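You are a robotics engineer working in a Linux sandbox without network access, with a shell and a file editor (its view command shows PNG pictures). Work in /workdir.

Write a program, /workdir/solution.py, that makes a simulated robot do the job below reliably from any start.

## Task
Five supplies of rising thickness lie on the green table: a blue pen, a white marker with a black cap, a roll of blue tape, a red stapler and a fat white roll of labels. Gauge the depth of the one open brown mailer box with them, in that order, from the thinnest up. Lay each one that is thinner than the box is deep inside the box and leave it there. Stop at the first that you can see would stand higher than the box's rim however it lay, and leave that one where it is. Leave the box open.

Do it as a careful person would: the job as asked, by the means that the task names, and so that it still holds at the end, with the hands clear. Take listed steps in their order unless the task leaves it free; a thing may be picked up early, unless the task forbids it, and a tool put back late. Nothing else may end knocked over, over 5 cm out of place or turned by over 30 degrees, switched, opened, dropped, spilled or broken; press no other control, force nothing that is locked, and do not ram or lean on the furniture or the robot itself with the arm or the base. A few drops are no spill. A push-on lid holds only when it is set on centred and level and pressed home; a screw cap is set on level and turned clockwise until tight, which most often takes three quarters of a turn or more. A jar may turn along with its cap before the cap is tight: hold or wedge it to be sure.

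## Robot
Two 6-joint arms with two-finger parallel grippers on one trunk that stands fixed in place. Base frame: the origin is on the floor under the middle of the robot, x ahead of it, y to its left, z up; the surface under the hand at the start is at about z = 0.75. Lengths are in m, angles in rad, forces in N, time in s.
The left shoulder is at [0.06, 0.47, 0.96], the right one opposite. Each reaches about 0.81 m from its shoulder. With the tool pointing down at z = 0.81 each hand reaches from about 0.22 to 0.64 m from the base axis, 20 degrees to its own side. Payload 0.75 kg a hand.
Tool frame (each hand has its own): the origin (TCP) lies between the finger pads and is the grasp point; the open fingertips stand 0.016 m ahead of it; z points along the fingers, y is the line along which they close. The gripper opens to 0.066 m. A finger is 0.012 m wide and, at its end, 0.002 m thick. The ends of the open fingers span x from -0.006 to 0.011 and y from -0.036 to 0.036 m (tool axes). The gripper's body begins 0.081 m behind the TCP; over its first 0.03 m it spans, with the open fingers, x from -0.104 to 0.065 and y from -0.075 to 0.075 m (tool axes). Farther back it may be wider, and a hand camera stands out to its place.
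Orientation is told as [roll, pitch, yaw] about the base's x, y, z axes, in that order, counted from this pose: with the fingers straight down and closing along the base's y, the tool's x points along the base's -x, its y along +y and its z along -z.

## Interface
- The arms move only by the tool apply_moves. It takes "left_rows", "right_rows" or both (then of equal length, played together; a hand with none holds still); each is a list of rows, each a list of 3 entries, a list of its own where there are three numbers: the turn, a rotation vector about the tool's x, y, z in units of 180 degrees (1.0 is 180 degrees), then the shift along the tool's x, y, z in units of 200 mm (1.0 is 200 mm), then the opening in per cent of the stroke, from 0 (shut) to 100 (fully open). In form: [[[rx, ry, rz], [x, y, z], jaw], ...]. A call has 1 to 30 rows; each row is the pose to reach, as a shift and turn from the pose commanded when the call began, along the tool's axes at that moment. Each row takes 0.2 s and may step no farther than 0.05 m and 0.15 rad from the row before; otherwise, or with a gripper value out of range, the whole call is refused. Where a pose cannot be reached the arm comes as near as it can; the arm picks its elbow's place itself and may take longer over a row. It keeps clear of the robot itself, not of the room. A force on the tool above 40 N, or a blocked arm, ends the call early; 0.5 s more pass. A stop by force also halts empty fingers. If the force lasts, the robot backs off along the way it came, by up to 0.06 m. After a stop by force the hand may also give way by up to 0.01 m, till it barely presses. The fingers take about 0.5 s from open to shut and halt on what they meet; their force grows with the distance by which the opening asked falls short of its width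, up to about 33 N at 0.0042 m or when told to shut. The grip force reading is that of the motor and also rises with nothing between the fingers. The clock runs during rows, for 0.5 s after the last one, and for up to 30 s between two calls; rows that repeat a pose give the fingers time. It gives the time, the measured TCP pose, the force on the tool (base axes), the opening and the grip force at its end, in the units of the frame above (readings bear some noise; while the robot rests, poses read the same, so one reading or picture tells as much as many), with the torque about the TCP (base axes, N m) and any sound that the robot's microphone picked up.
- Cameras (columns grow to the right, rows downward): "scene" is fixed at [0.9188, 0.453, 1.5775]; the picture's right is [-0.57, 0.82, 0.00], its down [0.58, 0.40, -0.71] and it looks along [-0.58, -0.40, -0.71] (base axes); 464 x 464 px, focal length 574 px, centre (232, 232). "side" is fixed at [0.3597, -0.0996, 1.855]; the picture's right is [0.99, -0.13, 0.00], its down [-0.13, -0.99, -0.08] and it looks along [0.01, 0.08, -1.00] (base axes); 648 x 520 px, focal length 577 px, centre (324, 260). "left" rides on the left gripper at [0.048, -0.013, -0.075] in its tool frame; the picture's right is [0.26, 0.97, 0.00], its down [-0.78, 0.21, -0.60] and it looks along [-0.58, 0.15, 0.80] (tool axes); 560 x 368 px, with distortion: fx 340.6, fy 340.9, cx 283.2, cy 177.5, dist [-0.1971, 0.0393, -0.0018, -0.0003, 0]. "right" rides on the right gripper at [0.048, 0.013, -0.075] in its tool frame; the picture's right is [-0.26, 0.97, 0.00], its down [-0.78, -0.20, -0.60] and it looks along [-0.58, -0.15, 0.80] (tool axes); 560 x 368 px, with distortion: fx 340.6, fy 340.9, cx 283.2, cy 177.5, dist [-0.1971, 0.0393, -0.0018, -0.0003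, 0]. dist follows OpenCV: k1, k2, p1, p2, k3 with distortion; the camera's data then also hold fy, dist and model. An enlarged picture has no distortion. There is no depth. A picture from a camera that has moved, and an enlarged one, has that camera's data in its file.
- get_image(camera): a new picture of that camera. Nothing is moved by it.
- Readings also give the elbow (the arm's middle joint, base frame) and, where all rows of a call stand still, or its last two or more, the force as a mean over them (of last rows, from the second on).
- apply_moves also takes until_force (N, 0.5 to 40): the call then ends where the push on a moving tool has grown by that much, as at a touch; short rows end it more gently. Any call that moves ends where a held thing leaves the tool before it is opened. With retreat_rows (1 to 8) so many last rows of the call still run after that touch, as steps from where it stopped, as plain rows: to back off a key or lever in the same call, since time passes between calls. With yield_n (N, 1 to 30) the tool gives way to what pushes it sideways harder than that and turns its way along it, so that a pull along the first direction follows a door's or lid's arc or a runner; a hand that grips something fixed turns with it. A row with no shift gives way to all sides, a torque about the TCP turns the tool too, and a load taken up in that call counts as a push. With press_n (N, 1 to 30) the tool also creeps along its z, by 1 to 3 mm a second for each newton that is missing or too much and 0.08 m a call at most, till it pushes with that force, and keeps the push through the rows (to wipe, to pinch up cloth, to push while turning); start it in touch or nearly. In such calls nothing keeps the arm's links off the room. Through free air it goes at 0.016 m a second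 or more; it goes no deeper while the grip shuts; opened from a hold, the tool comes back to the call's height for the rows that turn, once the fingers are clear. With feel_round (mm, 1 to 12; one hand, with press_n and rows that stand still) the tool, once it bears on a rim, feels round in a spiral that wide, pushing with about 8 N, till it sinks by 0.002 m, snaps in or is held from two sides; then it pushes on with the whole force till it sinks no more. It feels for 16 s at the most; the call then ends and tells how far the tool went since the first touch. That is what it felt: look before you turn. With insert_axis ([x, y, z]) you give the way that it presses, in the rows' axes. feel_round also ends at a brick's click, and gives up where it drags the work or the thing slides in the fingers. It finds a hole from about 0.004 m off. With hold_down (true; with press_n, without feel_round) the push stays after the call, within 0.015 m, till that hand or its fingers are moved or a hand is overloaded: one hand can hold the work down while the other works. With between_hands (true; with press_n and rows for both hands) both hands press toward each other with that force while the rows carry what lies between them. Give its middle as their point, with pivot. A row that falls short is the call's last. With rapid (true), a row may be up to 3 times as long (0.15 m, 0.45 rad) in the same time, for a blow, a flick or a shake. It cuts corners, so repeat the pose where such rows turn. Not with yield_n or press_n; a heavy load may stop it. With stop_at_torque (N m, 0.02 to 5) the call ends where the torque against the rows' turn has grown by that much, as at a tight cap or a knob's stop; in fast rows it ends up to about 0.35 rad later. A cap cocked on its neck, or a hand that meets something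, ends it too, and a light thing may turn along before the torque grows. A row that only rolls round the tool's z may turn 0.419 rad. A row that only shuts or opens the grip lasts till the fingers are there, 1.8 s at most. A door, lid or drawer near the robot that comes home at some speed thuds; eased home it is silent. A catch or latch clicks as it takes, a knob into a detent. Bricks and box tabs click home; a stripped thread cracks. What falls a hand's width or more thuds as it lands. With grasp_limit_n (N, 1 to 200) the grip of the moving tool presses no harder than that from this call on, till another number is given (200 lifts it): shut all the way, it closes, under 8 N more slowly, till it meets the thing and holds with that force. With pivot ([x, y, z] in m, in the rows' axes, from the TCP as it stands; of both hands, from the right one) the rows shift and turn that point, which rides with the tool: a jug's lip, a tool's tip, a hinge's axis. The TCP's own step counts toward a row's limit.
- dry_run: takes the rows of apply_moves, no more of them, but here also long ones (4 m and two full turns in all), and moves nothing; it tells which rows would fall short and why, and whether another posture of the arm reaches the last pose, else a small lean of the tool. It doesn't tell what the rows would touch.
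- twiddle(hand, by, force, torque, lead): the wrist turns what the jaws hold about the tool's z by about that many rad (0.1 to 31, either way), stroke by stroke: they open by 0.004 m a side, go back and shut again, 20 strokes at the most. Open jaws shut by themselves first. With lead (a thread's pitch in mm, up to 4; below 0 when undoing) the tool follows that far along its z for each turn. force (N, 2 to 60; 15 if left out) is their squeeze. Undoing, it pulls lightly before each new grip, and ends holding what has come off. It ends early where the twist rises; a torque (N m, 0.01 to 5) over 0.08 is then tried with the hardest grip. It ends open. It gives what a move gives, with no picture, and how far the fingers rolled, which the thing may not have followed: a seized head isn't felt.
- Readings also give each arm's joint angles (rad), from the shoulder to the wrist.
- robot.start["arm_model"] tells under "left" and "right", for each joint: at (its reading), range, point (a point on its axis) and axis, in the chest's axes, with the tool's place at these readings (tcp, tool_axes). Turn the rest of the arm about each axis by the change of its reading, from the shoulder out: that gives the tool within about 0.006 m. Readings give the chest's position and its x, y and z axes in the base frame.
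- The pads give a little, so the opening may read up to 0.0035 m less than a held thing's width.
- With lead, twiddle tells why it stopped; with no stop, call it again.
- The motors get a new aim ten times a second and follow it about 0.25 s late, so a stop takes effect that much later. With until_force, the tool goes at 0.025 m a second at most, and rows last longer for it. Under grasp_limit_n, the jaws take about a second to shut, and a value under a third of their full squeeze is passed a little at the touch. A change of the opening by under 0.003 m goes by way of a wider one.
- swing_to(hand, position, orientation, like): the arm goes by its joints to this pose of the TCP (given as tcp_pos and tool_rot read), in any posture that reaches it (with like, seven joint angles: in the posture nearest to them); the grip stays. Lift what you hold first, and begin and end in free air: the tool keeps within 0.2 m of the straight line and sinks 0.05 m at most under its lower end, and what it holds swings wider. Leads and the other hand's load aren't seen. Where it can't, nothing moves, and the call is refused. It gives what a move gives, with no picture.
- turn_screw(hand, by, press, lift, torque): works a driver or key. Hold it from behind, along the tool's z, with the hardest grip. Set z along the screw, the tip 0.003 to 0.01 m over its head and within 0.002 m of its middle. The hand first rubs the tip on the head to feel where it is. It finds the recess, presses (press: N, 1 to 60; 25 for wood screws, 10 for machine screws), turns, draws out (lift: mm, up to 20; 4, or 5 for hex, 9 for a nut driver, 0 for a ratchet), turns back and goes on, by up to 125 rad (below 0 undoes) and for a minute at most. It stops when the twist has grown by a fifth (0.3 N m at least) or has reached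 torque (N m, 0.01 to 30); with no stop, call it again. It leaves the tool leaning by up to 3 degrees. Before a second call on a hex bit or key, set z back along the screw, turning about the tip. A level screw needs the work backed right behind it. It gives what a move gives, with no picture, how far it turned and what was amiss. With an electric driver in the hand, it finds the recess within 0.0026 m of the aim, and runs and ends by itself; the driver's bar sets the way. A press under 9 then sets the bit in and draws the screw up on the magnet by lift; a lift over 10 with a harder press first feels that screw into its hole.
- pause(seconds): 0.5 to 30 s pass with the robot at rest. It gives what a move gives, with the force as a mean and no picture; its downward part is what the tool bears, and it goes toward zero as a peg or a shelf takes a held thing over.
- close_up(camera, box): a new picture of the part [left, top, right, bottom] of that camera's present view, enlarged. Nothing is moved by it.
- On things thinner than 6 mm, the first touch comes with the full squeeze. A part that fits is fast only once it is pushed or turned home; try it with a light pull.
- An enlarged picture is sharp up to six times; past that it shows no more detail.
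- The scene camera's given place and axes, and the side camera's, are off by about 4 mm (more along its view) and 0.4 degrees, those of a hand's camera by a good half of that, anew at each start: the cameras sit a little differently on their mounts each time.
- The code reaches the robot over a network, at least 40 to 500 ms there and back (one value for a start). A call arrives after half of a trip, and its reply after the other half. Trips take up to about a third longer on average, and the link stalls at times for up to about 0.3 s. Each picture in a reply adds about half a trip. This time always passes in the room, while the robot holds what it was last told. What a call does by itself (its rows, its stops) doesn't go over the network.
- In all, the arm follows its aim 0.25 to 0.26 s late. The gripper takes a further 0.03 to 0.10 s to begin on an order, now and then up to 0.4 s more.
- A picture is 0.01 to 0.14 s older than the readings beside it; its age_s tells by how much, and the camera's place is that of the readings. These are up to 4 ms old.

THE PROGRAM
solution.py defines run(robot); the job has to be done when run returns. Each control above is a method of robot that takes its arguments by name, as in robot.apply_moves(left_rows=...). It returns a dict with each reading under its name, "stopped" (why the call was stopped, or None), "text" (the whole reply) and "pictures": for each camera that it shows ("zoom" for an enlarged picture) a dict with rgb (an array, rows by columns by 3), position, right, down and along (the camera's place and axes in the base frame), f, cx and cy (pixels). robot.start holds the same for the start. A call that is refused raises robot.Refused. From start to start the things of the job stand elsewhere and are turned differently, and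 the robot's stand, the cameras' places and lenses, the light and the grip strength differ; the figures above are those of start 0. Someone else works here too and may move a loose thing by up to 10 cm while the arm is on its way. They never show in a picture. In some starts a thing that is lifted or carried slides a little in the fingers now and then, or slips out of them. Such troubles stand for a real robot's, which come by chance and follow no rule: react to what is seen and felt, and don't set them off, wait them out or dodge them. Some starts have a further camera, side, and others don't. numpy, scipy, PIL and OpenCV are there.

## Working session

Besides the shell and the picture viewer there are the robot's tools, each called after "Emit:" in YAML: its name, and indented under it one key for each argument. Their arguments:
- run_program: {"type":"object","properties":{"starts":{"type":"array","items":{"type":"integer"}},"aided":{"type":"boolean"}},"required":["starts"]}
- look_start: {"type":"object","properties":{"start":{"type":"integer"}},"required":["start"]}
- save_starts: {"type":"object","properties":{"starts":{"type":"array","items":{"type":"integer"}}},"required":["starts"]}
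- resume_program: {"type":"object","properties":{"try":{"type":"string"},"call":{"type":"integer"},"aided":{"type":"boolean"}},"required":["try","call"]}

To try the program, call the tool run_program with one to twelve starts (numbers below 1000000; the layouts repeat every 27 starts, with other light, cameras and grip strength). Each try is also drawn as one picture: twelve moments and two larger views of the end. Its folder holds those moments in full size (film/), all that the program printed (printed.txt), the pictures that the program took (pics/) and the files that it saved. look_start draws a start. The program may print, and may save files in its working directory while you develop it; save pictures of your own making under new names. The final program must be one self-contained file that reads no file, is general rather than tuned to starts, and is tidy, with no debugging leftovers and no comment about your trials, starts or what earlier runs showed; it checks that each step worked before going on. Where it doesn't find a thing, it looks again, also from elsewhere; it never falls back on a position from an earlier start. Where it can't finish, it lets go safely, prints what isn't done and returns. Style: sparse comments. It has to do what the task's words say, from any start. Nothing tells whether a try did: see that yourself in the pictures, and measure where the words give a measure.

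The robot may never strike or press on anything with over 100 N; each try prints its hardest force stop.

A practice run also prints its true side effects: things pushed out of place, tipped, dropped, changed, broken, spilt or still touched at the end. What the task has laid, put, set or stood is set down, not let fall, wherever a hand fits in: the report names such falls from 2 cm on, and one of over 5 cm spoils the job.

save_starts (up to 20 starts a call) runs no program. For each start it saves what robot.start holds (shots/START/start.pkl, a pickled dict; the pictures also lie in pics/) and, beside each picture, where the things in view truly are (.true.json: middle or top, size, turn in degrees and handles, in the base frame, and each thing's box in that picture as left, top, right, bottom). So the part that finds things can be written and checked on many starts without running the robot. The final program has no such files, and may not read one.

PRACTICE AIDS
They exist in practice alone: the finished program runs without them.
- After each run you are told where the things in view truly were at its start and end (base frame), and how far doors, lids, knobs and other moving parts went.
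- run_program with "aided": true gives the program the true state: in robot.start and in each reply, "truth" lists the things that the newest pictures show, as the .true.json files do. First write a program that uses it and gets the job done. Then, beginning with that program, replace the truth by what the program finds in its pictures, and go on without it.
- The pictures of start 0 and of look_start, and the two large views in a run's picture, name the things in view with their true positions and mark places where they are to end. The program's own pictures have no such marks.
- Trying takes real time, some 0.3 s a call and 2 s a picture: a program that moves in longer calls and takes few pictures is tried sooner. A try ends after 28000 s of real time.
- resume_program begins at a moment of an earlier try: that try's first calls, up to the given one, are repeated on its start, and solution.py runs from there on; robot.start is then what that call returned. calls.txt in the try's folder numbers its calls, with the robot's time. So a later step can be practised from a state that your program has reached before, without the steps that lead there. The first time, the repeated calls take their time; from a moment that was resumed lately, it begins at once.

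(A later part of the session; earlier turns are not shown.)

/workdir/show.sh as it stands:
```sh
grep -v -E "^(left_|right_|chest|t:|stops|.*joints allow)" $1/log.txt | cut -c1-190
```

```bash
cd /workdir; cat src/f_job.py src/x_debug.py
```

```text
# ---------------------------------------------------------------- the job

ATTEMPTS, LOOKS = 12, 40
GRIPPED = {"pen": (0.006, 0.014), "marker": (0.012, 0.021), "tape": (0.012, 0.024), "stapler": (0.027, 0.043)}
SEARCH = World.CELLS[20:120:6, 40:281:6]


def state_of(pose):
    p, R = pose
    return np.array([p[0], p[1], math.atan2(R[1, 0], R[0, 0]), p[2]])


class Job:
    def __init__(self, robot):
        self.robot, self.rng, self.world = robot, np.random.default_rng(0), World()
        self.arms = {hand: Arm(robot, self.world, hand, self.rng) for hand in SIDE}
        self.planner = Planner(self.world, self.rng)
        self.gains = {camera: white_balance(p["rgb"]) for camera, p in robot.start["pictures"].items()}
        self.fixed = [camera for camera in TRUST if camera in self.gains]
        self.depth = self.box_score = None
        self.misses, self.hints, self.looks = [], [], LOOKS
        self.carry = self.site = self.trying = None

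    def view(self, camera, reply=None):
        reply = reply or self.robot.get_image(camera=camera)
        return View(camera, reply["pictures"][camera], self.world.reading, self.gains[camera])

    def find_box(self, views, keep=False):
        """Tells whether the box has moved; with keep, an estimate that still fits stays as it is."""
        old = self.world.box
        fit = locate_box(views, self.rng, old)
        if old and fit[2] < 0.7 * self.box_score:
            fit = max(fit, locate_box(views, self.rng), key=lambda found: found[2])
        box, depth, score = fit
        moved = not old or norm(np.vstack(box.parts()) - np.vstack(old.parts())).max() > 0.025
        DEBUG("box", np.round(box.state[:2], 3), np.degrees(box.state[2:]).round(1), round(depth, 4), round(score, 2), moved, CHECK("box", box.state))
        if keep and (not moved or score < 0.6 * self.box_score):
            return False
        self.world.box, self.depth = box, self.depth or depth
        if not keep:
            self.box_score = score
        return moved

    def missed(self, name, x):
        """How often the hand has not found the thing there."""
        return sum(norm(x[:2] - at[:2]) < 0.025 for other, at in self.misses if other == name)

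    def belief(self, name, x):
        """What earlier looks say for or against the thing lying there."""
        value = -0.1 * self.missed(name, x) ** 2
        if name in self.world.things:
            value += 0.2 * math.exp(-(norm(x[:2] - self.world.things[name][0][:2]) / 0.04) ** 2)
        return value

    def spot(self, views, names):
        """Looks for these things, the unmistakable ones first; returns those that were seen."""
        seen = set()
        for name in ("tape", "stapler", "labels", "marker", "pen"):
            if name in names:
                x, evidence = identify(name, views, self.rng, self.world.box, lambda x: self.belief(name, x))
                DEBUG("  spot", name, x if x is None else np.round(x, 3), round(evidence, 2), CHECK(name, x))
                if evidence > (0.45 if name in SPAN else 0.2):
                    self.world.things[name] = flat_pose(*x[:3], FLOOR if self.world.box.inset(x[:3]) > 0 else TABLE)
                    seen.add(name)
                elif x is not None:
                    self.hints.append(x[:2])
            if name in seen or name not in names:
                for view in views:
                    view.cover(outline(name, state_of(self.world.things[name])))
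        return seen

    def survey(self, wanted):
        """Finds the box and the things; the hand cameras search for those that stay hidden."""
        for arm in self.arms.values():
            arm.park()
        views = [self.view(camera) for camera in self.fixed]
        self.find_box(views)
        unseen = 1 - np.max([view.sees(SEARCH + 0.01 * UP, self.world.box) for view in views], 0)
        self.hints, fresh = [], 1
        seen = self.spot(views, ORDER)
        missing = {name for name in ORDER if name not in seen and (name in wanted or name not in self.world.things)}
        map_table(self.world, views)
        interest = (0.3 + unseen) * (self.world.lookup(self.world.clutter, SEARCH) > 0) * ramp(SEARCH[..., 0], 1, 0.3)
        self.hints += [self.world.things[name][0][:2] for name in missing & set(self.world.things)]
        for look in range(min(self.looks, 20)):
            if missing <= ({"labels"} if look > 3 else set()):
                break
            self.looks -= 1
            while self.hints:
                interest += 20 * np.exp(-(norm(SEARCH[..., :2] - self.hints.pop()) / 0.05) ** 2) * fresh
            target = SEARCH.reshape(-1, 3)[ndimage.gaussian_filter(interest, 2, mode="constant").argmax()]
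            hand, p, R = self.planner.lookout(target)
            DEBUG("  search", missing, target, hand)
            self.arms[OTHER[hand]].park()
            self.arms[hand].jaw = STROKE
            self.arms[hand].go(p, R)
            view = self.view(hand)
            near = norm(SEARCH - target)
            fresh = fresh * (near > 0.08)
            interest *= 1 - np.maximum(view.sees(SEARCH, self.world.box) * (near < 0.2), near < 0.08) * 0.9
            missing -= self.spot([view], missing)
        if missing - {"labels"}:
            raise Trouble("not found: " + ", ".join(sorted(missing)))

    def follow(self, name, arm, reach):
        """Corrects the thing's pose by the hand camera; tells whether it is there."""
        expected = state_of(self.world.things[name])
        x, score, share = track(name, self.view(arm.hand), expected, reach, self.rng, self.world.box)
        DEBUG("  follow", name, np.round((x - expected) * (1000, 1000, 57.3, 1000), 1), round(score, 2), round(share, 2), CHECK(name, x))
        if score < np.clip(0.3 * share, 0.08, 0.18):
            return False
        self.world.things[name] = flat_pose(*x[:3], expected[3])
        return True

    def in_box(self, name):
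        balls = thing_spheres(name)
        return self.world.box.inset(placed(balls, self.world.things[name])).min() > -0.005

    def pick(self, name):
        carry, world = self.carry, self.world
        arm, depth = self.arms[hand_of(carry)], SIZE[name][2] - tip_height(name, carry)
        self.arms[OTHER[arm.hand]].park()
        arm.jaw, seen_at = OPEN[name], world.things[name][0]
        planned, R = pick_pose(name, carry, world.things[name])
        self.trying = planned, R
        arm.go(arm.above(planned, R, depth + 0.025), R)
        if not self.follow(name, arm, 0.035) and not self.missed(name, seen_at):
            self.misses.append((name, seen_at))
            raise Change(f"the {name} is not where it was seen")
        p, R = pick_pose(name, carry, world.things[name])
        if norm(p - planned) > 0.03:
            raise Change(f"the {name} has moved")
        arm.line(arm.above(p, R, depth + 0.02), R)
        short = arm.lower(p, R, 0.009 if name == "pen" else 0.002)
        if short < 0.012:
            arm.grip(0)
        DEBUG("  width", arm.width, "short", round(short * 1000, 1))
        low, high = GRIPPED[name]
        if not low < arm.width < high:
            self.misses.append((name, seen_at))
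            raise Trouble(f"the fingers did not get the {name}")
        meant = invert(grip_pose(name, carry))
        held, off, _, score = in_hand(name, self.view(arm.hand), arm.pose, meant, self.rng, False)
        if score > 0.2 and abs(off) > 0.02:
            raise Trouble(f"the {name} was gripped at the wrong place")
        carry[RELAY], arm.load = 0, (name, held if score > 0.2 else meant)
        self.misses = []
        arm.rise(0.035)

    def check_hold(self, name, arm):
        if arm.width < GRIPPED[name][0] - 0.002:
            arm.load = None
            raise Change(f"the {name} slipped out of the fingers")

    def lay(self, name, arm, insist=False):
        self.check_hold(name, arm)
        (p, R), _, rest, fall = laying(name, self.carry, self.site)
        self.trying = p, R
        DEBUG("  lay at", np.round(state_of(rest), 3), "fall", round(float(fall), 3))
        arm.go(arm.above(p, R, 0.1), R)
        self.check_hold(name, arm)
        if not insist and self.find_box([self.view(camera) for camera in self.fixed], keep=True):
            raise Change("the box has moved")
        *_, swing, score = in_hand(name, self.view(arm.hand), arm.pose, arm.load[1], self.rng, True)
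        DEBUG("  swing", round(swing, 2), round(score, 2), "planned slope", round(self.carry[SLOPE], 2), CHECK(name, state_of(rest)))
        if abs(swing) > SWUNG and score > 0.15 and not insist:
            arm.unswing(p, R, swing, rest[0][2])
        else:
            arm.go(arm.above(p, R, 0.03), R)
        # The box is light: fingers that bear on its floor as they open would drag it along.
        boxed = rest[0][2] > TABLE
        short = arm.lower(p + 0.004 * UP, R, 0, 0.004) if boxed else arm.lower(p, R, 0.004)
        self.check_hold(name, arm)
        if short > 0.015 and not insist:
            raise Trouble(f"the {name} met something before it was down")
        DEBUG("  before release", arm.width, self.robot.get_image(camera=arm.hand) and CHECK(name, state_of(rest)))
        arm.load, self.world.things[name] = None, rest
        arm.grip(WIDTH[name] + LET_GO)
        arm.rise(SIZE[name][2] - tip_height(name, self.carry) + 0.012)
        return self.follow(name, arm, 0.035) and self.in_box(name)

    def holder(self):
        return next((arm for arm in self.arms.values() if arm.load), None)

    def recover(self):
        """Opens empty fingers and lifts a low hand clear."""
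        for arm in self.arms.values():
            with suppress(Trouble):
                if arm.load:
                    self.check_hold(arm.load[0], arm)
            with suppress(Trouble):
                if not arm.load and arm.jaw == 0:
                    arm.grip(min(arm.width + 0.03, STROKE))
                if arm.pose[0][2] < RIM:
                    arm.rise(min(RIM + 0.015 - arm.pose[0][2], 0.06))

    def stow(self, names):
        """Brings the first of these things into the box; tells whether it is seen lying there."""
        name, setbacks = names[0], 0
        for _ in range(ATTEMPTS):
            try:
                arm, self.trying = self.holder(), None
                if arm:
                    setbacks += 1
                    self.carry, self.site = (self.planner.into_box(name, names, self.carry) if setbacks % 3
                                             else self.planner.onto_table(name, held=self.carry))
                else:
                    self.survey([name])
                    if self.in_box(name):
                        return True
                    carry, self.site = self.planner.plan(names)
                    self.carry = carry.copy()
                    self.pick(name)
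                if self.lay(name, self.holder()):
                    return True
            except Trouble as trouble:
                print(f"Trying again: {trouble}.")
                if self.trying and not isinstance(trouble, Change):
                    self.planner.failures.append(self.trying)
                self.recover()
        return False

    def work(self):
        """Returns what is not done."""
        self.find_box([self.view(camera, self.robot.start) for camera in self.gains])
        fitting = list(takewhile(lambda name: min(SIZE[name]) < self.depth and name in SPAN, ORDER))
        print(f"The box is {self.depth * 1000:.0f} mm deep: it takes the {', '.join(fitting)}.")
        for k in range(len(fitting)):
            DEBUG("=====", fitting[k])
            if not self.stow(fitting[k:]):
                return fitting[k:]
        self.survey([])
        return [name for name in fitting if not self.in_box(name)]

    def finish(self):
        """Sets down what is still held and takes the hands away."""
        for _ in range(4):
            try:
                arm = self.holder()
                if arm:
                    self.carry, self.site = self.planner.onto_table(arm.load[0], held=self.carry)
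                    self.lay(arm.load[0], arm, insist=True)
                for arm in self.arms.values():
                    arm.park()
                return
            except Trouble:
                self.recover()


def run(robot):
    job = Job(robot)
    try:
        left_out = job.work()
        print("Not done: not in the box: " + ", ".join(left_out) if left_out else "Done.")
    except Trouble as trouble:
        print(f"Not done: {trouble}.")
    finally:
        job.finish()


import pickle, time, traceback
TRUE = {}
T0 = time.process_time()
NAMES = {'pen': 'pen', 'marker': 'marker pen', 'tape': 'masking tape', 'stapler': 'stapler', 'labels': 'label roll'}
import builtins
def DEBUG(*a):
    with open('log.txt', 'a') as f: builtins.print(*a, file=f)
def print(*a): DEBUG(*a); builtins.print(*a)
def CHECK(name, x):
    if x is None or not TRUE: return ''
    if name == 'box':
        t = TRUE.get('top')
        if not t: return ''
        return f"| err {np.round((x[:2]-t['top'][:2])*1000)} {math.degrees(wrap(x[2]-math.radians(t['yaw']))):.1f} lid {TRUE.get('mailer box lid',{}).get('now')}"
    t = TRUE.get(NAMES[name])
    if not t: return '| no truth'
    return f"| err {np.round((x[:2]-t['centre'][:2])*1000)} {0 if name in BORE else math.degrees(wrap(x[2]-math.radians(t['yaw']))):.0f} tilt {t.get('tilt')} z {t.get('foot_top_z')}"
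class Spy:
    def __init__(self, robot):
        self.r, self.Refused, self.n = robot, robot.Refused, 0
        self.start = robot.start
        if NO_SIDE: self.start = {**robot.start, 'pictures': {c: p for c, p in robot.start['pictures'].items() if c != 'side'}}
        self.note(robot.start, 'start')
    def note(self, reply, tag):
        for t in reply.get('truth') or []:
            if t['name'] != 'mailer box lid' or (t['now'] > 50 and t['centre'][0] < 0.95 and abs(t['centre'][1]) < 0.45): TRUE['top' if t['name'] == 'mailer box' and 'top' in t else t['name']] = t
        if tag:
            light = {k: v for k, v in {**(JOB[0].world.reading if JOB else {}), **reply}.items() if k != 'pictures'}
            light['pictures'] = {c: {k: v for k, v in p.items() if k != 'rgb'} for c, p in reply['pictures'].items()}
            light['all'] = dict(TRUE)
            if JOB: light['things'], light['box'] = dict(JOB[0].world.things), JOB[0].world.box and JOB[0].world.box.state
            pickle.dump(light, open(f'r{self.n:03d}_{tag}.pkl', 'wb'))
    def __getattr__(self, name):
        def call(**k):
            self.n += 1
            reply = getattr(self.r, name)(**k)
            self.note(reply, k.get('camera'))
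            if name == 'get_image': DEBUG(f"      [{self.n} {k['camera']} t={JOB[0].world.reading['t']:.0f} cpu={time.process_time()-T0:.0f}]")
            return reply
        return call
JOB = []
_init = Job.__init__
def init(self, robot): _init(self, robot); JOB.append(self)
Job.__init__ = init
_run = run
def run(robot):
    np.set_printoptions(suppress=True, linewidth=200)
    _run(Spy(robot))
NO_SIDE = False
```

```bash
cd /workdir; cat src/d_see.py
```

```text
# ---------------------------------------------------------------- pictures

BLUE, RED, WHITE, BLACK, GREEN, CARD, GLARE = range(7)


def ramp(x, low, high):
    return np.clip((x - low) / (high - low), 0, 1)


def white_balance(rgb):
    pixels, gain = rgb[::3, ::3].reshape(-1, 3) + 1.0, np.ones(3)
    for limit in (0.3, 0.15):
        even = pixels * gain
        grey = (np.ptp(even, axis=1) < limit * even.max(1)) & (pixels.max(1) < 245) & (pixels.min(1) > 25)
        if grey.mean() > 0.02:
            gain = np.median(pixels[grey, 1:2] / pixels[grey], 0)
    return np.clip(gain, 0.87, 1.17)


def colours(rgb, gain):
    """How much each pixel is of each colour class, from 0 to 1."""
    r, g, b = np.moveaxis(cv2.GaussianBlur(rgb * gain.astype(np.float32), (0, 0), 0.6), -1, 0)
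    top = np.maximum.reduce([r, g, b])
    warm, yellow = (r - g) / (top + 8), (np.minimum(r, g) - b) / (top + 8)
    bright = ramp(rgb.astype(np.float32), 235, 250)
    brown = np.maximum(ramp(warm, 0.04, 0.09), bright[..., 0])
    green = (1 - brown) * ramp(yellow, 0.1, 0.24)
    card = brown * ramp(warm, 0.45, 0.35) * ramp(yellow, 0.07, 0.14)
    ground = green + card
    usual = np.average(top, weights=ground + 1e-4)
    light = (cv2.blur(top * ground, (61, 61)) + 0.15 * usual) / (cv2.blur(ground, (61, 61)) + 0.15)
    grey = ramp((top - np.minimum.reduce([r, g, b])) / (top + 30), 0.3, 0.16)
    return np.float32([ramp((b - r) / (top + 8), 0.08, 0.3) * ramp((b - g) / (top + 8), 0, 0.15),
                       ramp(warm * (1 + 1.5 * bright[..., 0]), 0.14, 0.3)
                       * ramp(yellow / (1 - 0.5 * bright[..., 0]), 0.12, 0.06),
                       grey * ramp(top / np.minimum(light, 140), 0.9, 1.4),
                       ramp(yellow, 0.3, 0.14) * ramp(abs(r - b) / (top + 30), 0.34, 0.18)
                       * ramp(top / light, 1.0, 0.7),
                       green, card, bright[..., :2].min(-1)])


class View:
    """A picture without distortion, its colours, and the part of it that the arms leave in sight."""

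    def __init__(self, camera, picture, reading, gain):
        self.camera, self.rgb, self.f = camera, picture["rgb"], picture["f"]
        self.eye = np.array(picture["position"], float)
        self.axes = np.array([picture[k] for k in ("right", "down", "along")], float).T
        self.centre = np.array([picture["cx"], picture["cy"]]) - 0.5
        self.clear = np.ones(self.rgb.shape[:2], np.float32)
        if "dist" in picture:
            lens = np.array([[self.f, 0, self.centre[0]], [0, picture["fy"], self.centre[1]], [0, 0, 1]])
            wide = lens.copy()
            wide[0, 0] = wide[1, 1] = self.f = 0.92 * self.f
            self.rgb, self.clear = (cv2.undistort(image, lens, np.array(picture["dist"]), None, wide)
                                    for image in (self.rgb, self.clear))
        self.frame = self.clear.copy()
        for hand in SIDE:
            self.hide_arm(hand, reading)
        self.colour, self.maps = colours(self.rgb, gain), {}
        gleam = np.ones([int(np.clip(0.005 * self.f / (self.eye[2] - TABLE), 3, 15)) | 1] * 2)
        self.colour[BLACK] = cv2.morphologyEx(self.colour[BLACK], cv2.MORPH_CLOSE, gleam)

    def hide_arm(self, hand, reading):
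        tool = tool_spheres(hand, reading[hand + "_gripper_width"])
        centres, radii = arm_spheres(hand, joints_of(reading, hand)[None], tool)
        if hand == self.camera:
            centres, radii = placed(tool[:FINGERS], pose_of(reading, hand))[None], tool[:FINGERS, 3] - 0.005
        for centre, radius in zip(centres[0], radii + 0.005):
            depth = (centre - self.eye) @ self.axes[:, 2]
            if depth > radius + 0.005:
                cv2.circle(self.clear, self.project(centre).round().astype(int).tolist(),
                           int(self.f * radius / depth), 0, -1)

    def cover(self, P):
        """Takes the outline of these points out of sight."""
        hull = cv2.convexHull(self.project(P).round().astype(np.int32))
        for image in (self.clear, *self.colour):
            cv2.fillConvexPoly(image, hull, 0)
            cv2.polylines(image, [hull], True, 0, 3)

    def sees(self, P, box):
        return self.read(self.clear, self.project(P)) * ~box.hides(P, self.eye)

    def project(self, P):
        Q = (P - self.eye) @ self.axes
        return np.where(Q[..., 2:] > 0.01, Q[..., :2] / np.maximum(Q[..., 2:], 0.01) * self.f + self.centre, -99)

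    @staticmethod
    def read(image, pixels):
        rows = pixels.reshape(-1, *pixels.shape[-2:]).astype(np.float32)
        values = [cv2.remap(image, rows[k:k + 30000], None, cv2.INTER_LINEAR) for k in range(0, len(rows), 30000)]
        return np.concatenate(values).reshape(pixels.shape[:-1] + image.shape[2:])

    def edges(self, colour, blur):
        """Strength and doubled direction of the edges in and around a colour."""
        if (colour, blur) not in self.maps:
            logs = cv2.GaussianBlur(np.log(self.rgb.astype(np.float32) + 20), (0, 0), 0.7)
            z = (((cv2.Sobel(logs, -1, 1, 0) + 1j * cv2.Sobel(logs, -1, 0, 1)) / 8) ** 2).mean(-1)
            faint = 0.045 if colour == CARD else 0.02
            z *= cv2.dilate(self.colour[colour], np.ones((5, 5))) * self.clear / (abs(z) + faint ** 2)
            self.maps[colour, blur] = cv2.GaussianBlur(np.float32(np.dstack([z.real, z.imag])), (0, 0), blur)
        return self.maps[colour, blur]

    def support(self, edges, P, ahead):
        """How well an edge runs from each point toward the point ahead of it."""
        pixels = self.project(P)
        u, v = np.moveaxis(self.project(ahead) - pixels, -1, 0)
        found = self.read(edges, pixels)
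        return (found[..., 0] * (v * v - u * u) - found[..., 1] * 2 * u * v) / (u * u + v * v + 0.05)


def climb(score, X, spread, rounds, rng, shrink=0.8):
    """Refines each row of X toward a peak of the score."""
    for k in range(rounds):
        Y = X[:, None] + rng.normal(size=(len(X), 32, X.shape[1])) * spread * shrink ** k
        Y[:, 0] = X
        best = np.argsort(-score(Y.reshape(-1, X.shape[1])).reshape(len(X), -1), 1)[:, :4]
        X = np.array([0.4, 0.3, 0.2, 0.1]) @ np.take_along_axis(Y, best[..., None], 1)
    return X, score(X)


def distinct(X, score, apart, count):
    """The best rows of x, y, yaw that differ from each other."""
    picks = []
    while len(picks) < count and np.isfinite(score.max()):
        picks.append(X[score.argmax()])
        alike = (norm(X[:, :2] - picks[-1][:2]) < apart) & (abs(wrap(X[:, 2] - picks[-1][2])) < 0.4)
        score = np.where(alike, -np.inf, score)
    return np.array(picks)


# ---------------------------------------------------------------- finding the things

# A contour sample: centre, tangent, outward direction, half sizes and rounding of its section, colour, weight.
def rod(start, end, radius, colour, count, heights, half=(0, 0, 0), outer=(1, 1)):
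    def at(x):
        return x, 0, np.interp(x, np.linspace(start, end, len(heights)), heights)

    rows = [(*at(x), 1, 0, 0, 0, s, 0, *half, radius, colour, 1)
            for x in np.linspace(start, end, 2 * count + 1)[1::2] for s in (-1, 1)]
    tall = radius + half[2]
    return rows + [(*np.add(at(x), (0, 0, tall * (1 - free))), 0, 1, 0, s, 0, 0, 0, 0, 0.7 * tall * free, 0, colour, 2)
                   for x, s, free in zip((start, end), (-1, 1), outer)]


def ring(radius, low, high, colour, count, outward=1):
    return [(radius * c, radius * s, (low + high) / 2, -s, c, 0, outward * c, outward * s, 0,
             0, 0, (high - low) / 2, 0, colour, 1)
            for c, s in ((math.cos(a), math.sin(a)) for a in np.arange(count) * 2 * math.pi / count)]


CONTOUR = {name: np.array(rows) for name, rows in {
    "pen": rod(-0.062, 0.02, 0.0048, BLUE, 8, [0.005], outer=(1, 0))
    + rod(0.02, 0.054, 0.005, BLACK, 2, [0.005], outer=(0, 1)),
    "marker": rod(-0.058, 0.021, 0.0083, WHITE, 6, [0.009], outer=(0, 0))
    + rod(0.021, 0.0675, 0.009, BLACK, 4, [0.009], outer=(0, 1))
    + rod(-0.0675, -0.058, 0.0083, BLACK, 1, [0.009], outer=(1, 0)),
    "tape": ring(0.056, 0, 0.025, BLUE, 18) + ring(0.041, 0.025, 0.025, BLUE, 12, -1),
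    "stapler": rod(-0.071, 0.069, 0.007, RED, 9, [0.046, 0.047, 0.044, 0.039, 0.033], (0, 0.009, 0.003))
    + [(x, 0, 0.004, -1, 0, 0, 0, 0, -1, 0, 0.018, 0.003, 0, BLACK, 1) for x in (-0.06, -0.04, 0, 0.04, 0.06)],
    "labels": ring(0.045, 0, 0.106, WHITE, 20) + ring(0.044, 0.106, 0.106, WHITE, 18)
    + [(0, 0, z, 0, 0, 1, s, s, 0, 0, 0, 0, 0.045, WHITE, 1) for z in (0.025, 0.055, 0.085) for s in (-1, 1)]}.items()}
# A point of one colour by which a thing is first noticed, and how wide the thing is there.
ANCHOR = {"pen": (BLUE, (-0.02, 0, 0.005), 0.01), "marker": (BLACK, (0.044, 0, 0.009), 0.018),
          "tape": (BLUE, (0.048, 0, 0.025), 0.016), "stapler": (RED, (0, 0, 0.044), 0.03),
          "labels": (WHITE, (0, 0, 0.09), 0.03)}
SWUNG = 0.7
TRUST = {"side": 1, "scene": 0.5}
GROUND = np.stack(np.meshgrid(np.arange(0.15, 0.9, 0.004), np.arange(-0.66, 0.66, 0.004), indexing="ij"), -1)


def poses_of(X):
    return X[:, [0, 1, 3]], turn(2, X[:, 2])


def contour(name, eye, poses):
    """Points of the thing's outline and their outward directions, for each pose."""
    model, (p, R) = CONTOUR[name], poses
    rays = model[:, :3] - (eye - p)[:, None] @ R
    out = np.cross(model[:, 3:6], rays)
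    out *= (np.sign((out * model[:, 6:9]).sum(-1)) / (norm(out) + 1e-9))[..., None]
    points = model[:, :3] + np.sign(out) * model[:, 9:12] + out * model[:, 12:13]
    R = np.swapaxes(R, 1, 2)
    return points @ R + p[:, None], out @ R


def match(name, view, poses, reaches, box=None):
    """Evidence for the thing at each pose (1 for all of its outline, below 0 for a clash) and its share in sight."""
    model = CONTOUR[name]
    tints, weights = model[:, 13], model[:, 14] / model[:, 14].sum()
    points, out = contour(name, view.eye, poses)
    total = 0
    for reach in reaches:
        inner, outer = view.project(points - reach * out), view.project(points + reach * out)
        fit = np.zeros(points.shape[:2])
        for colour in np.unique(tints).astype(int):
            mine = tints == colour
            fit[:, mine] = view.read(view.colour[colour], inner[:, mine])
            if name == "labels":
                edges = view.edges(WHITE, round(0.3 * reach * view.f / (view.eye[2] - TABLE), 1))
                on, within = (view.support(edges, P, P + 0.005 * model[:, 3:6])
                              for P in (points, points - (reach + 0.005) * out))
                fit *= ramp(on - np.maximum(within, 0), 0, 0.5)
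            else:
                fit[:, mine] *= 1 - view.read(view.colour[colour], outer[:, mine])
        if name not in BORE:
            sides = np.flatnonzero(model[:, 3] == 1).reshape(-1, 2)
            fit[:, sides] = 0.35 * fit[:, sides] + 0.65 * fit[:, sides].min(-1, keepdims=True)
        total = total + fit / len(reaches)
    seen = view.read(view.clear, inner) * view.read(view.clear, outer)
    if view.camera in SIDE and name != "labels":
        seen = seen * (1 - 0.8 * view.read(view.colour[GLARE], np.where((tints == WHITE)[:, None], outer, inner)))
        seen = np.maximum(seen, total * (tints != BLACK) * (view.read(view.frame, outer) > 0.99))
    if name == "stapler":
        seen[:, tints == BLACK] *= ramp(-(out[:, tints == BLACK] * poses[1][:, None, :, 2]).sum(-1), 0.15, 0.3)
    if box:
        seen = seen * ~box.hides(points, view.eye)
    return (seen * (total - 0.3)) @ weights / 0.7, seen @ weights


def best_fits(name, view, X, count, rng, box, doubt=lambda X: 0):
    """Refines the best of these rows of x, y, yaw, z; returns them, best first, with evidence and share in sight."""
    wide = min(0.4 * ANCHOR[name][2], 0.008)
    score = np.concatenate([match(name, view, poses_of(X[k:k + 4000]), [wide])[0] for k in range(0, len(X), 4000)])
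    X = distinct(X, score - doubt(X), 0.015, count)
    fine = max(0.0015, 1.3 * norm(X[0, [0, 1, 3]] - view.eye) / view.f)
    reaches = [min(fine, wide), wide]
    spread = np.array([0.004, 0.004, 0.07 * (name not in BORE), 0.003 * (view.camera in SIDE)])
    X, _ = climb(lambda Y: match(name, view, poses_of(Y), reaches)[0] - ((Y[:, 3] - TABLE) / 0.05) ** 2 - doubt(Y),
                 X, spread, 10, rng)
    score, share = match(name, view, poses_of(X), reaches, box)
    order = np.argsort(doubt(X) - score)
    return X[order], score[order], share[order]


def sight(name, view, rng, box):
    """Likely poses of a thing anywhere in one picture."""
    colour, anchor, width = ANCHOR[name]
    step = max(int(width / 0.012), 1)
    cells = GROUND[::step, ::step]
    P = np.dstack([cells, np.full(cells.shape[:2], TABLE + anchor[2])])
    tint = view.read(view.colour[colour] * view.clear, view.project(P))
    size = int(3.5 * width / 0.004 / step) | 1
    stands_out = tint if name == "labels" else cv2.blur(tint, (2, 2)) * 0.3 + tint * 0.7 - cv2.blur(tint, (size, size))
    stands_out[(P[..., 0] > 0.72) & (box.inset(P) < 0)] = 0
    order = np.argsort(-stands_out, None)[:9000 if name == "labels" else 500]
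    spots = P.reshape(-1, 3)[order[stands_out.flat[order] > 0.15]]
    if not len(spots):
        return []
    yaws = np.arange(0, 2 * math.pi, {"labels": 9, "tape": 0.25}.get(name, 0.15))
    feet = (spots[:, None] - turn(2, yaws) @ np.array(anchor)).reshape(-1, 3)
    X = np.c_[feet[:, :2], np.tile(yaws, len(spots)) * (name not in BORE), feet[:, 2]]
    X, score, _ = best_fits(name, view, X, 8, rng, box)
    return list(X[score > (0.1 if name == "labels" else 0.15)][:3])


def track(name, view, x, reach, rng, box):
    """The thing's pose near an expected one, the evidence for it, and the share of it that is in sight."""
    across, along = (np.linspace(-reach, reach, 2 * round(reach / step) + 1) for step in (0.003, 0.007))
    yaws = [0] if name in BORE else np.arange(-4, 5) * 2.5 * reach
    flips = [0, math.pi] if name == "stapler" and view.camera in TRUST else [0]
    a, b, yaw, flip = (grid.ravel() for grid in np.meshgrid(along, across, yaws, flips))
    X = x + np.c_[np.c_[a, b] @ turn(2, -x[2])[:2, :2], yaw + flip, 0 * a]
    fits = best_fits(name, view, X, 3, rng, box, lambda Y: 0.08 * (norm(Y[:, :2] - x[:2]) / reach) ** 2)
    return [part[0] for part in fits]


def in_hand(name, view, tool, held, rng, settled):
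    """A held thing's pose in the tool frame: how it was gripped or, once that is settled, how it has swung since."""
    def moved(X):
        R = turn(1, X[..., 3]) @ turn(2, X[..., 4])
        return compose((PINCH + X[..., :3], R), (held[0] - PINCH, held[1]))

    def score(X):
        return match(name, view, compose(tool, moved(X)), reaches)[0] - ((X / leeway) ** 2).sum(1)

    reaches = [0.0012, min(0.4 * ANCHOR[name][2], 0.008)]
    leeway = np.array([0.05, 0.006, 0.03, 8, 0.15] if settled else [0.1, 0.025, 0.025, 0.3, 0.4])
    spread = np.array([0.004, 0.0005, 0.002, 0.08, 0.01] if settled else [0.005, 0.0025, 0.002, 0.01, 0.03])
    X = np.outer(np.arange(-7, 8), [0, 0, 0, 0.25, 0] if settled else [0.007, 0, 0, 0, 0])
    X, value = climb(score, X, spread, 12, rng)
    x = X[np.argmax(value + 0.06 * (abs(X[:, 3]) < SWUNG))]
    DEBUG("   in hand", np.round(x * (1000, 1000, 1000, 1, 1), 2), np.round(value, 2))
    return moved(x), x[0], x[3], value.max()


def identify(name, views, rng, box, belief):
    """The pose on which the pictures agree best, and the evidence for it, to which belief(pose) adds."""
    options = [(None, 0)]
    for guess in [x for view in views for x in sight(name, view, rng, box)]:
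        X, scores, _ = map(np.array, zip(*(track(name, view, guess, 0.018, rng, box) for view in views)))
        weights = np.maximum(scores, 0.01) ** 2 * [TRUST.get(view.camera, 0.1) for view in views]
        x = X[weights.argmax()].copy()
        X[:, 2] = x[2] + wrap(X[:, 2] - x[2], math.pi)
        x[:3] = np.average(X[:, :3], 0, weights)
        options.append((x, scores.max() + 0.6 * (np.maximum(scores, -0.25).sum() - scores.max()) + belief(x)))
    return max(options, key=lambda option: option[1])


def outline(name, x):
    length, width, height = SIZE[name]
    flat = [(a * length / 2, b * width / 2) for a in (-1, 1) for b in (-1, 1)]
    if name in BORE:
        flat = turn(2, np.arange(16) * math.pi / 8)[:, :2, 0] * length / 2
    return placed(np.array([(a, b, z) for a, b in flat for z in (0, height)]), flat_pose(*x))


def signed_distance(mask):
    if not mask.any():
        return np.ones(mask.shape)
    return (ndimage.distance_transform_edt(~mask) - ndimage.distance_transform_edt(mask)) * World.CELL


def map_table(world, views):
    """Notes where the table is bare and where other goods lie on it."""
    seen, green = np.zeros((2, *World.SHAPE), bool)
    for view in views:
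        for part in world.box.parts():
            view.cover(part)
        pixels = view.project(World.CELLS)
        here = view.read(view.clear, pixels) > 0.99
        seen |= here
        green |= here & (cv2.blur(view.read(view.colour[GREEN], pixels), (3, 3)) > 0.55)
    green = ndimage.binary_opening(green, iterations=2)
    past_edge = np.maximum.accumulate(ndimage.maximum_filter1d(green, 41, 1), 0)
    goods = ndimage.binary_opening(seen & ~green & past_edge, iterations=5)
    near_things = np.zeros(World.SHAPE, bool)
    for name, pose in world.things.items():
        near_things |= thing_distance(name, local(World.CELLS, pose)) < 0.03
    world.clutter = signed_distance(goods & ~near_things)
    table = ndimage.binary_closing(green | near_things & past_edge, iterations=3)
    world.bare = -signed_distance(table)


# ---------------------------------------------------------------- finding the box

def along_lines(lines):
    """Points every few centimetres on the lines, and the lines' directions there."""
    rows = []
    for a, b in np.array(lines):
        count = round(norm(b - a) / 0.04)
        rows += [(a + t * (b - a), (b - a) / norm(b - a)) for t in (np.arange(count) + 0.5) / count]
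    return np.array(rows)


BODY_EDGES = along_lines(
    [((s * x, -y, z), (s * x, y, z)) for s in (-1, 1)
     for x, y, z in ((0.176, 0.15, RIM), (0.162, 0.14, RIM), (0.162, 0.14, FLOOR), (0.176, 0.15, TABLE))]
    + [((-0.162, y, z), (0.162, y, z)) for y, z in ((-0.146, RIM), (-0.1405, RIM), (-0.1405, FLOOR), (-0.146, TABLE),
                                                    (0.1405, FLOOR), (0.151, TABLE), (0.143, RIM))])
LID_EDGES = along_lines(
    [((-0.18, 0.38, 0), (0.18, 0.38, 0))]
    + [line for s in (-1, 1) for line in (((s * 0.17, 0, 0), (s * 0.17, 0.3, 0)),
                                          ((s * 0.168, 0.03, 0.066), (s * 0.168, 0.26, 0.066)),
                                          ((s * 0.18, 0.305, 0), (s * 0.18, 0.375, 0)))])
BODY_FACES = np.array([(x, y, z) for x in (-0.145, 0, 0.145) for y in (-0.125, 0, 0.125) for z in (FLOOR, RIM)])
LID_FACES = np.array([(x, y, 0) for x in (-0.15, -0.05, 0.05, 0.15) for y in (0.08, 0.17, 0.26, 0.36)])


def box_points(X, body, lid):
    """Model points in the base frame, for rows of x, y, yaw, lid angle and extra height of the rim."""
    rise = X[:, 4, None, None] * UP
    points = np.concatenate([body + rise * (body[:, 2:] > RIM - 0.01),
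                             lid @ np.swapaxes(lid_axes(X[:, 3]), 1, 2) + HINGE + rise], 1)
    return points @ turn(2, -X[:, 2]) + X[:, None, [0, 1, 1]] * (1, 1, 0)


def box_match(view, edges, X, use=slice(None)):
    """Edge support, summed over the chosen model points, and how much of the box's faces is not cardboard."""
    support = view.support(edges, *(box_points(X, *(e[:, 0] + t * e[:, 1] for e in (BODY_EDGES, LID_EDGES)))[:, use]
                                    for t in (0, 0.005)))
    other = view.read((1 - view.colour[CARD]) * view.clear, view.project(box_points(X, BODY_FACES, LID_FACES)))
    return support.sum(1) / 100 - 0.6 * other.mean(1)


def box_in_sight(view, x):
    return ~Box(*x[:4]).hides(box_points(x[None, :5], BODY_EDGES[:, 0], LID_EDGES[:, 0])[0], view.eye)


def fit_box(view, X, rng):
    """Refines guesses of the box in one picture; returns them with their scores."""
    rough, sharp = view.edges(CARD, 2.5), view.edges(CARD, 0.6)
    fitted = []
    for x in X:
        for edges, spread in ((rough, (0.008, 0.008, 0.04, 0, 0)), (sharp, (0.003, 0.003, 0.012, 0.012, 0))):
            use = box_in_sight(view, x)
            (x,), (score,) = climb(lambda Y: box_match(view, edges, Y, use), x[None], np.array(spread), 10, rng)
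        fitted.append((*x, score))
    return np.array(fitted)


def guess_box(views, rng):
    def scorer(blur, gain, use):
        edges = [view.edges(CARD, blur) * gain for view in views]
        return lambda X: sum(box_match(view, e, X, use) for view, e in zip(views, edges))

    grid = np.meshgrid(np.arange(0.4, 0.85, 0.016), np.arange(-0.3, 0.3, 0.016), np.arange(64) * math.pi / 32,
                       [OPEN_LID], [0])
    X = np.stack(grid, -1).reshape(-1, 5)
    X = distinct(X, np.concatenate(list(map(scorer(3.5, 3, slice(0, None, 3)), np.array_split(X, 30)))), 0.025, 80)
    X, score = climb(scorer(1.5, 1, slice(None)), X, np.array([0.01, 0.01, 0.05, 0, 0]), 8, rng)
    return distinct(X, score, 0.012, 12)


def locate_box(views, rng, known=None):
    """The box's place, lid angle and depth as all pictures together show them, and the score of that."""
    fixed = [view for view in views if view.camera not in SIDE]
    X = guess_box(fixed, rng) if known is None else np.array([[*known.state, 0], [*known.state[:3], 3.05, 0]])
    for jitter in (0.008, 0):
        fits = np.array([fit_box(view, X, rng) for view in views])
        scores = fits[..., 5] - (norm(fits[..., :2] - np.median(fits[:len(fixed), :, :2], 0)) / 0.1) ** 2
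        best = np.average(scores, 0, [1 if view in fixed else 0.5 for view in views]).argmax()
        fits = fits[:len(fixed), best]
        weights = np.maximum(fits[:, 5], 0.01) ** 2 * [TRUST[view.camera] for view in fixed]
        x = np.average(fits[:, :5], 0, weights)
        X = np.vstack([fits[:, :5], x + rng.normal(size=(7, 5)) * jitter * (1, 1, 2, 1, 0)])
        views = fixed
    depths = [climb(lambda Y: box_match(view, view.edges(CARD, 0.6), Y, box_in_sight(view, fit)) - (Y[:, 4] / 0.03) ** 2,
                    fit[None, :5], np.array([0.001, 0.001, 0.003, 0.003, 0.003]), 10, rng)[0][0, 4]
              for view, fit in zip(fixed, fits)]
    x[3] += 0.6 * (OPEN_LID - x[3]) * (abs(x[3] - OPEN_LID) < 0.06)
    return Box(*x[:4]), RIM - FLOOR + np.average(depths, 0, weights), fits[:, 5].max()
```

```bash
cd /workdir; sh show.sh runs/014_start19 | awk '/===== stapler/{f=1} f' | head -90; ls runs/014_start19 runs/014_start19/film
```

```text
===== stapler
go left room [  20.   45.   71. 1012.] ends [20. 83.] len 954 True
      [175 side t=295 cpu=88]
      [176 scene t=295 cpu=88]
box [ 0.623 -0.007] [  2.4 112.4] 0.0794 0.59 False | err [-6. -1.] 0.4 lid 112.6
  spot tape [0.56  0.067 0.    0.75 ] 1.5 | err [-2.  4.] 0 tilt 0 z [0.753, 0.778]
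  spot stapler [ 0.294 -0.24   0.784  0.75 ] 1.42 | err [1. 0.] -0 tilt 0 z [0.75, 0.782]
  spot labels [ 0.264 -0.45   0.     0.75 ] 1.34 | err [-2. -0.] 0 tilt 0 z [0.75, 0.856]
  spot marker [ 0.643 -0.027  2.893  0.75 ] 1.2 | err [0. 5.] -0 tilt 145 z [0.747, 0.775]
  spot pen [ 0.554 -0.087  0.258  0.75 ] 1.64 | err [-2.  2.] -0 tilt 0 z [0.753, 0.763]
   plan stapler [-0.788 -0.255 -0.055  0.706  0.005  0.262  0.    -0.098 -0.038 -3.235  0.195  0.001 -0.006] 1.79
go right room [  58.   39.  111. 1012.] ends [127.  88.] len 528 True
      [178 right t=302 cpu=92]
  follow stapler [-0.3 -4.1 -2.   1.1] 0.36 0.48 | err [ 0. -4.] -2 tilt 0 z [0.75, 0.782]
   lower 14 pos [ 1.2  1.9 15.5] [1.1, 2.1, 5.0]
   lower 11 pos [ 0.6  1.8 12.2] [-0.2, 0.9, 5.6]
   lower 8 pos [1.6 2.  8.8] [-0.1, 1.9, 5.4]
   lower 5 pos [1.7 1.5 6. ] [-0.8, -0.1, 6.8]
   lower 2 pos [1.8 1.8 2.8] [0.8, 0.2, 6.4]
   lower -1 pos [ 1.7  1.7 -0.6] [1.2, 1.8, 6.5]
   relaxed [3.6 3.2 0.3] [-8.3, -5.9, -0.8]
  width 0.0323 short -0.6
      [188 right t=312 cpu=92]
   in hand [ 8.78 -1.13  0.11  0.01 -0.  ] [ 0.06  0.07  0.09  0.09  0.12  0.17  0.24  0.25  0.24  0.25  0.23  0.25  0.1   0.11 -0.05]
  lay at [ 0.56  -0.051  3.09   0.753] fall 0.014
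go right room [50. 41. 80. 37.] ends [55. 50.] len 681 True
      [191 side t=322 cpu=96]
      [192 scene t=322 cpu=96]
box [ 0.63  -0.006] [  2.5 112.3] 0.0797 0.51 False | err [1. 0.] 0.5 lid 112.6
      [193 right t=322 cpu=96]
   in hand [ 0.5   0.68 -3.15  0.08 -0.  ] [-0.16  0.03 -0.01  0.08  0.1   0.14  0.36  0.3   0.37  0.36  0.07 -0.03 -0.07 -0.07 -0.07]
  swing 0.08 0.37 planned slope 0.2 | err [-6. -7.] -3 tilt 15 z [0.849, 0.919]
go right room [30. 45. 80. 41.] ends [50. 30.] len 90 True
   lower 14 pos [-2.8 -0.1  7.4] [-0.8, -0.7, 3.6]
   lower 11 pos [-3.2 -0.3  3.4] [4.6, 5.2, 2.0]
   lower 8 pos [-3.7 -1.6 -1.3] [-18.2, -19.5, 2.2]
   relaxed [-3.9 -1.2 -0.8] [-1.7, -2.3, -1.4]
      [199 right t=328 cpu=97]
  before release 0.0323 | err [-1. -5.] -3 tilt 14 z [0.757, 0.825]
      [202 right t=332 cpu=97]
  follow stapler [ 23.2 -19.6  30.   -2.4] -0.1 0.22 | err [11. 25.] 13 tilt 93 z [0.751, 0.798]
go right room [  46.   37.   84. 1012.] ends [ 54. 127.] len 948 True
      [204 side t=337 cpu=97]
      [205 scene t=337 cpu=97]
box [ 0.623 -0.007] [  2.4 112.5] 0.0796 0.59 False | err [-6. -1.] 0.4 lid 112.8
  spot tape [0.56  0.066 0.    0.75 ] 1.54 | err [-2.  3.] 0 tilt 0 z [0.753, 0.778]
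  spot stapler [ 0.58  -0.121  3.287  0.75 ] 0.28 | err [  8. -26.] -6 tilt 93 z [0.751, 0.798]
  spot labels [ 0.263 -0.45   0.     0.75 ] 1.34 | err [-3. -0.] 0 tilt 0 z [0.75, 0.856]
  spot marker [ 0.644 -0.026  2.875  0.75 ] 1.21 | err [0. 5.] -1 tilt 145 z [0.747, 0.775]
  spot pen [ 0.553 -0.09   0.251  0.75 ] 0.28 | err [-4.  5.] 1 tilt 55 z [0.749, 0.765]
  search {'stapler'} [ 0.56 -0.09  0.75] right
go right room [  95.  177.   91. 1012.] ends [127. 169.] len 924 True
      [207 right t=344 cpu=100]
  spot stapler None 0 
  search {'stapler'} [ 0.56 -0.09  0.75] right
go right room [ 138.  177.   86. 1012.] ends [169. 139.] len 258 True
      [209 right t=348 cpu=100]
  spot stapler None 0 
  search {'stapler'} [0.56 0.45 0.75] left
go right room [  73.  177.   86. 1012.] ends [139. 127.] len 861 True
go left room [  36.   92.   96. 1012.] ends [83. 97.] len 1149 True
      [212 left t=361 cpu=105]
  spot stapler None 0 
  search {'stapler'} [ 0.62 -0.15  0.75] left
go left room [  34.  149.   73. 1012.] ends [97. 34.] len 825 True
      [215 left t=375 cpu=109]
  spot stapler None 0 
  search {'stapler'} [0.35 0.15 0.75] left
go left room [  34.  141.   75. 1012.] ends [34. 39.] len 510 True
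      [218 left t=384 cpu=112]
  spot stapler None 0 
  search {'stapler'} [ 0.29 -0.36  0.75] right
go left room [  39.  177.   93. 1012.] ends [39. 83.] len 606 True
go right room [ 127.  156.  100. 1012.] ends [127. 204.] len 696 True
      [221 right t=391 cpu=112]
  spot stapler None 0 
  search {'stapler'} [0.29 0.48 0.75] left
go right room [ 127.  156.  100. 1012.] ends [204. 127.] len 696 True
go left room [  56.  177.   68. 1012.] ends [83. 93.] len 690 True
      [224 left t=398 cpu=113]
  spot stapler None 0 
  search {'stapler'} [ 0.29 -0.09  0.75] right
go left room [  56.  177.   68. 1012.] ends [93. 83.] len 690 True
go right room [  95.  177.   99. 1012.] ends [127. 144.] len 465 True
      [227 right t=403 cpu=113]
  spot stapler None 0 
  search {'stapler'} [0.65 0.27 0.75] left
go right room [  95.  177.   99. 1012.] ends [144. 127.] len 465 True
go left room [  36.   67.   92. 1012.] ends [83. 37.] len 1113 True
      [230 left t=417 cpu=119]
runs/014_start19:
calls.txt
film
film.png
log.txt
pics
printed.txt
r000_start.pkl
r005_side.pkl
r006_scene.pkl
r009_left.pkl
r021_left.pkl
r025_side.pkl
r026_scene.pkl
r027_left.pkl
r038_left.pkl
r041_left.pkl
r043_side.pkl
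r044_scene.pkl
r047_right.pkl
r059_right.pkl
r063_side.pkl
r064_scene.pkl
r065_right.pkl
r073_right.pkl
r076_right.pkl
r078_side.pkl
r079_scene.pkl
r081_right.pkl
r092_right.pkl
r095_side.pkl
r096_scene.pkl
r097_right.pkl
r107_right.pkl
r110_right.pkl
r113_side.pkl
r114_scene.pkl
r116_right.pkl
r126_right.pkl
r129_side.pkl
r130_scene.pkl
r131_right.pkl
r139_right.pkl
r142_right.pkl
r144_side.pkl
r145_scene.pkl
r147_left.pkl
r159_left.pkl
r162_side.pkl
r163_scene.pkl
r164_left.pkl
r170_left.pkl
r173_left.pkl
r175_side.pkl
r176_scene.pkl
r178_right.pkl
r188_right.pkl
r191_side.pkl
r192_scene.pkl
r193_right.pkl
r199_right.pkl
r202_right.pkl
r204_side.pkl
r205_scene.pkl
r207_right.pkl
r209_right.pkl
r212_left.pkl
r215_left.pkl
r218_left.pkl
r221_right.pkl
r224_left.pkl
r227_right.pkl
r230_left.pkl
r234_right.pkl
r237_left.pkl
r239_left.pkl
r242_left.pkl
r245_left.pkl
r249_left.pkl
r253_right.pkl
r256_left.pkl
r258_left.pkl
r261_right.pkl
r263_right.pkl
r265_side.pkl
r266_scene.pkl
r268_right.pkl
r270_right.pkl
r274_left.pkl
r277_left.pkl
r279_left.pkl
r283_right.pkl
r285_right.pkl
r288_left.pkl
r291_right.pkl
r295_left.pkl
r299_right.pkl
r302_left.pkl
r306_right.pkl
r308_right.pkl
r311_left.pkl
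r313_left.pkl
r315_left.pkl
r319_right.pkl
r322_left.pkl
r325_right.pkl
r327_side.pkl
r328_scene.pkl
r329_side.pkl
r330_scene.pkl
r331_side.pkl
r332_scene.pkl
r333_side.pkl
r334_scene.pkl
r335_side.pkl
r336_scene.pkl
r337_side.pkl
r338_scene.pkl
r339_side.pkl
r340_scene.pkl
r341_side.pkl
r342_scene.pkl
r343_side.pkl
r344_scene.pkl
solution.py

runs/014_start19/film:
00_0s.png
01_46s.png
02_103s.png
03_154s.png
04_202s.png
05_295s.png
06_383s.png
07_593s.png
08_704s.png
09_735s.png
10_746s.png
11_752s.png
```

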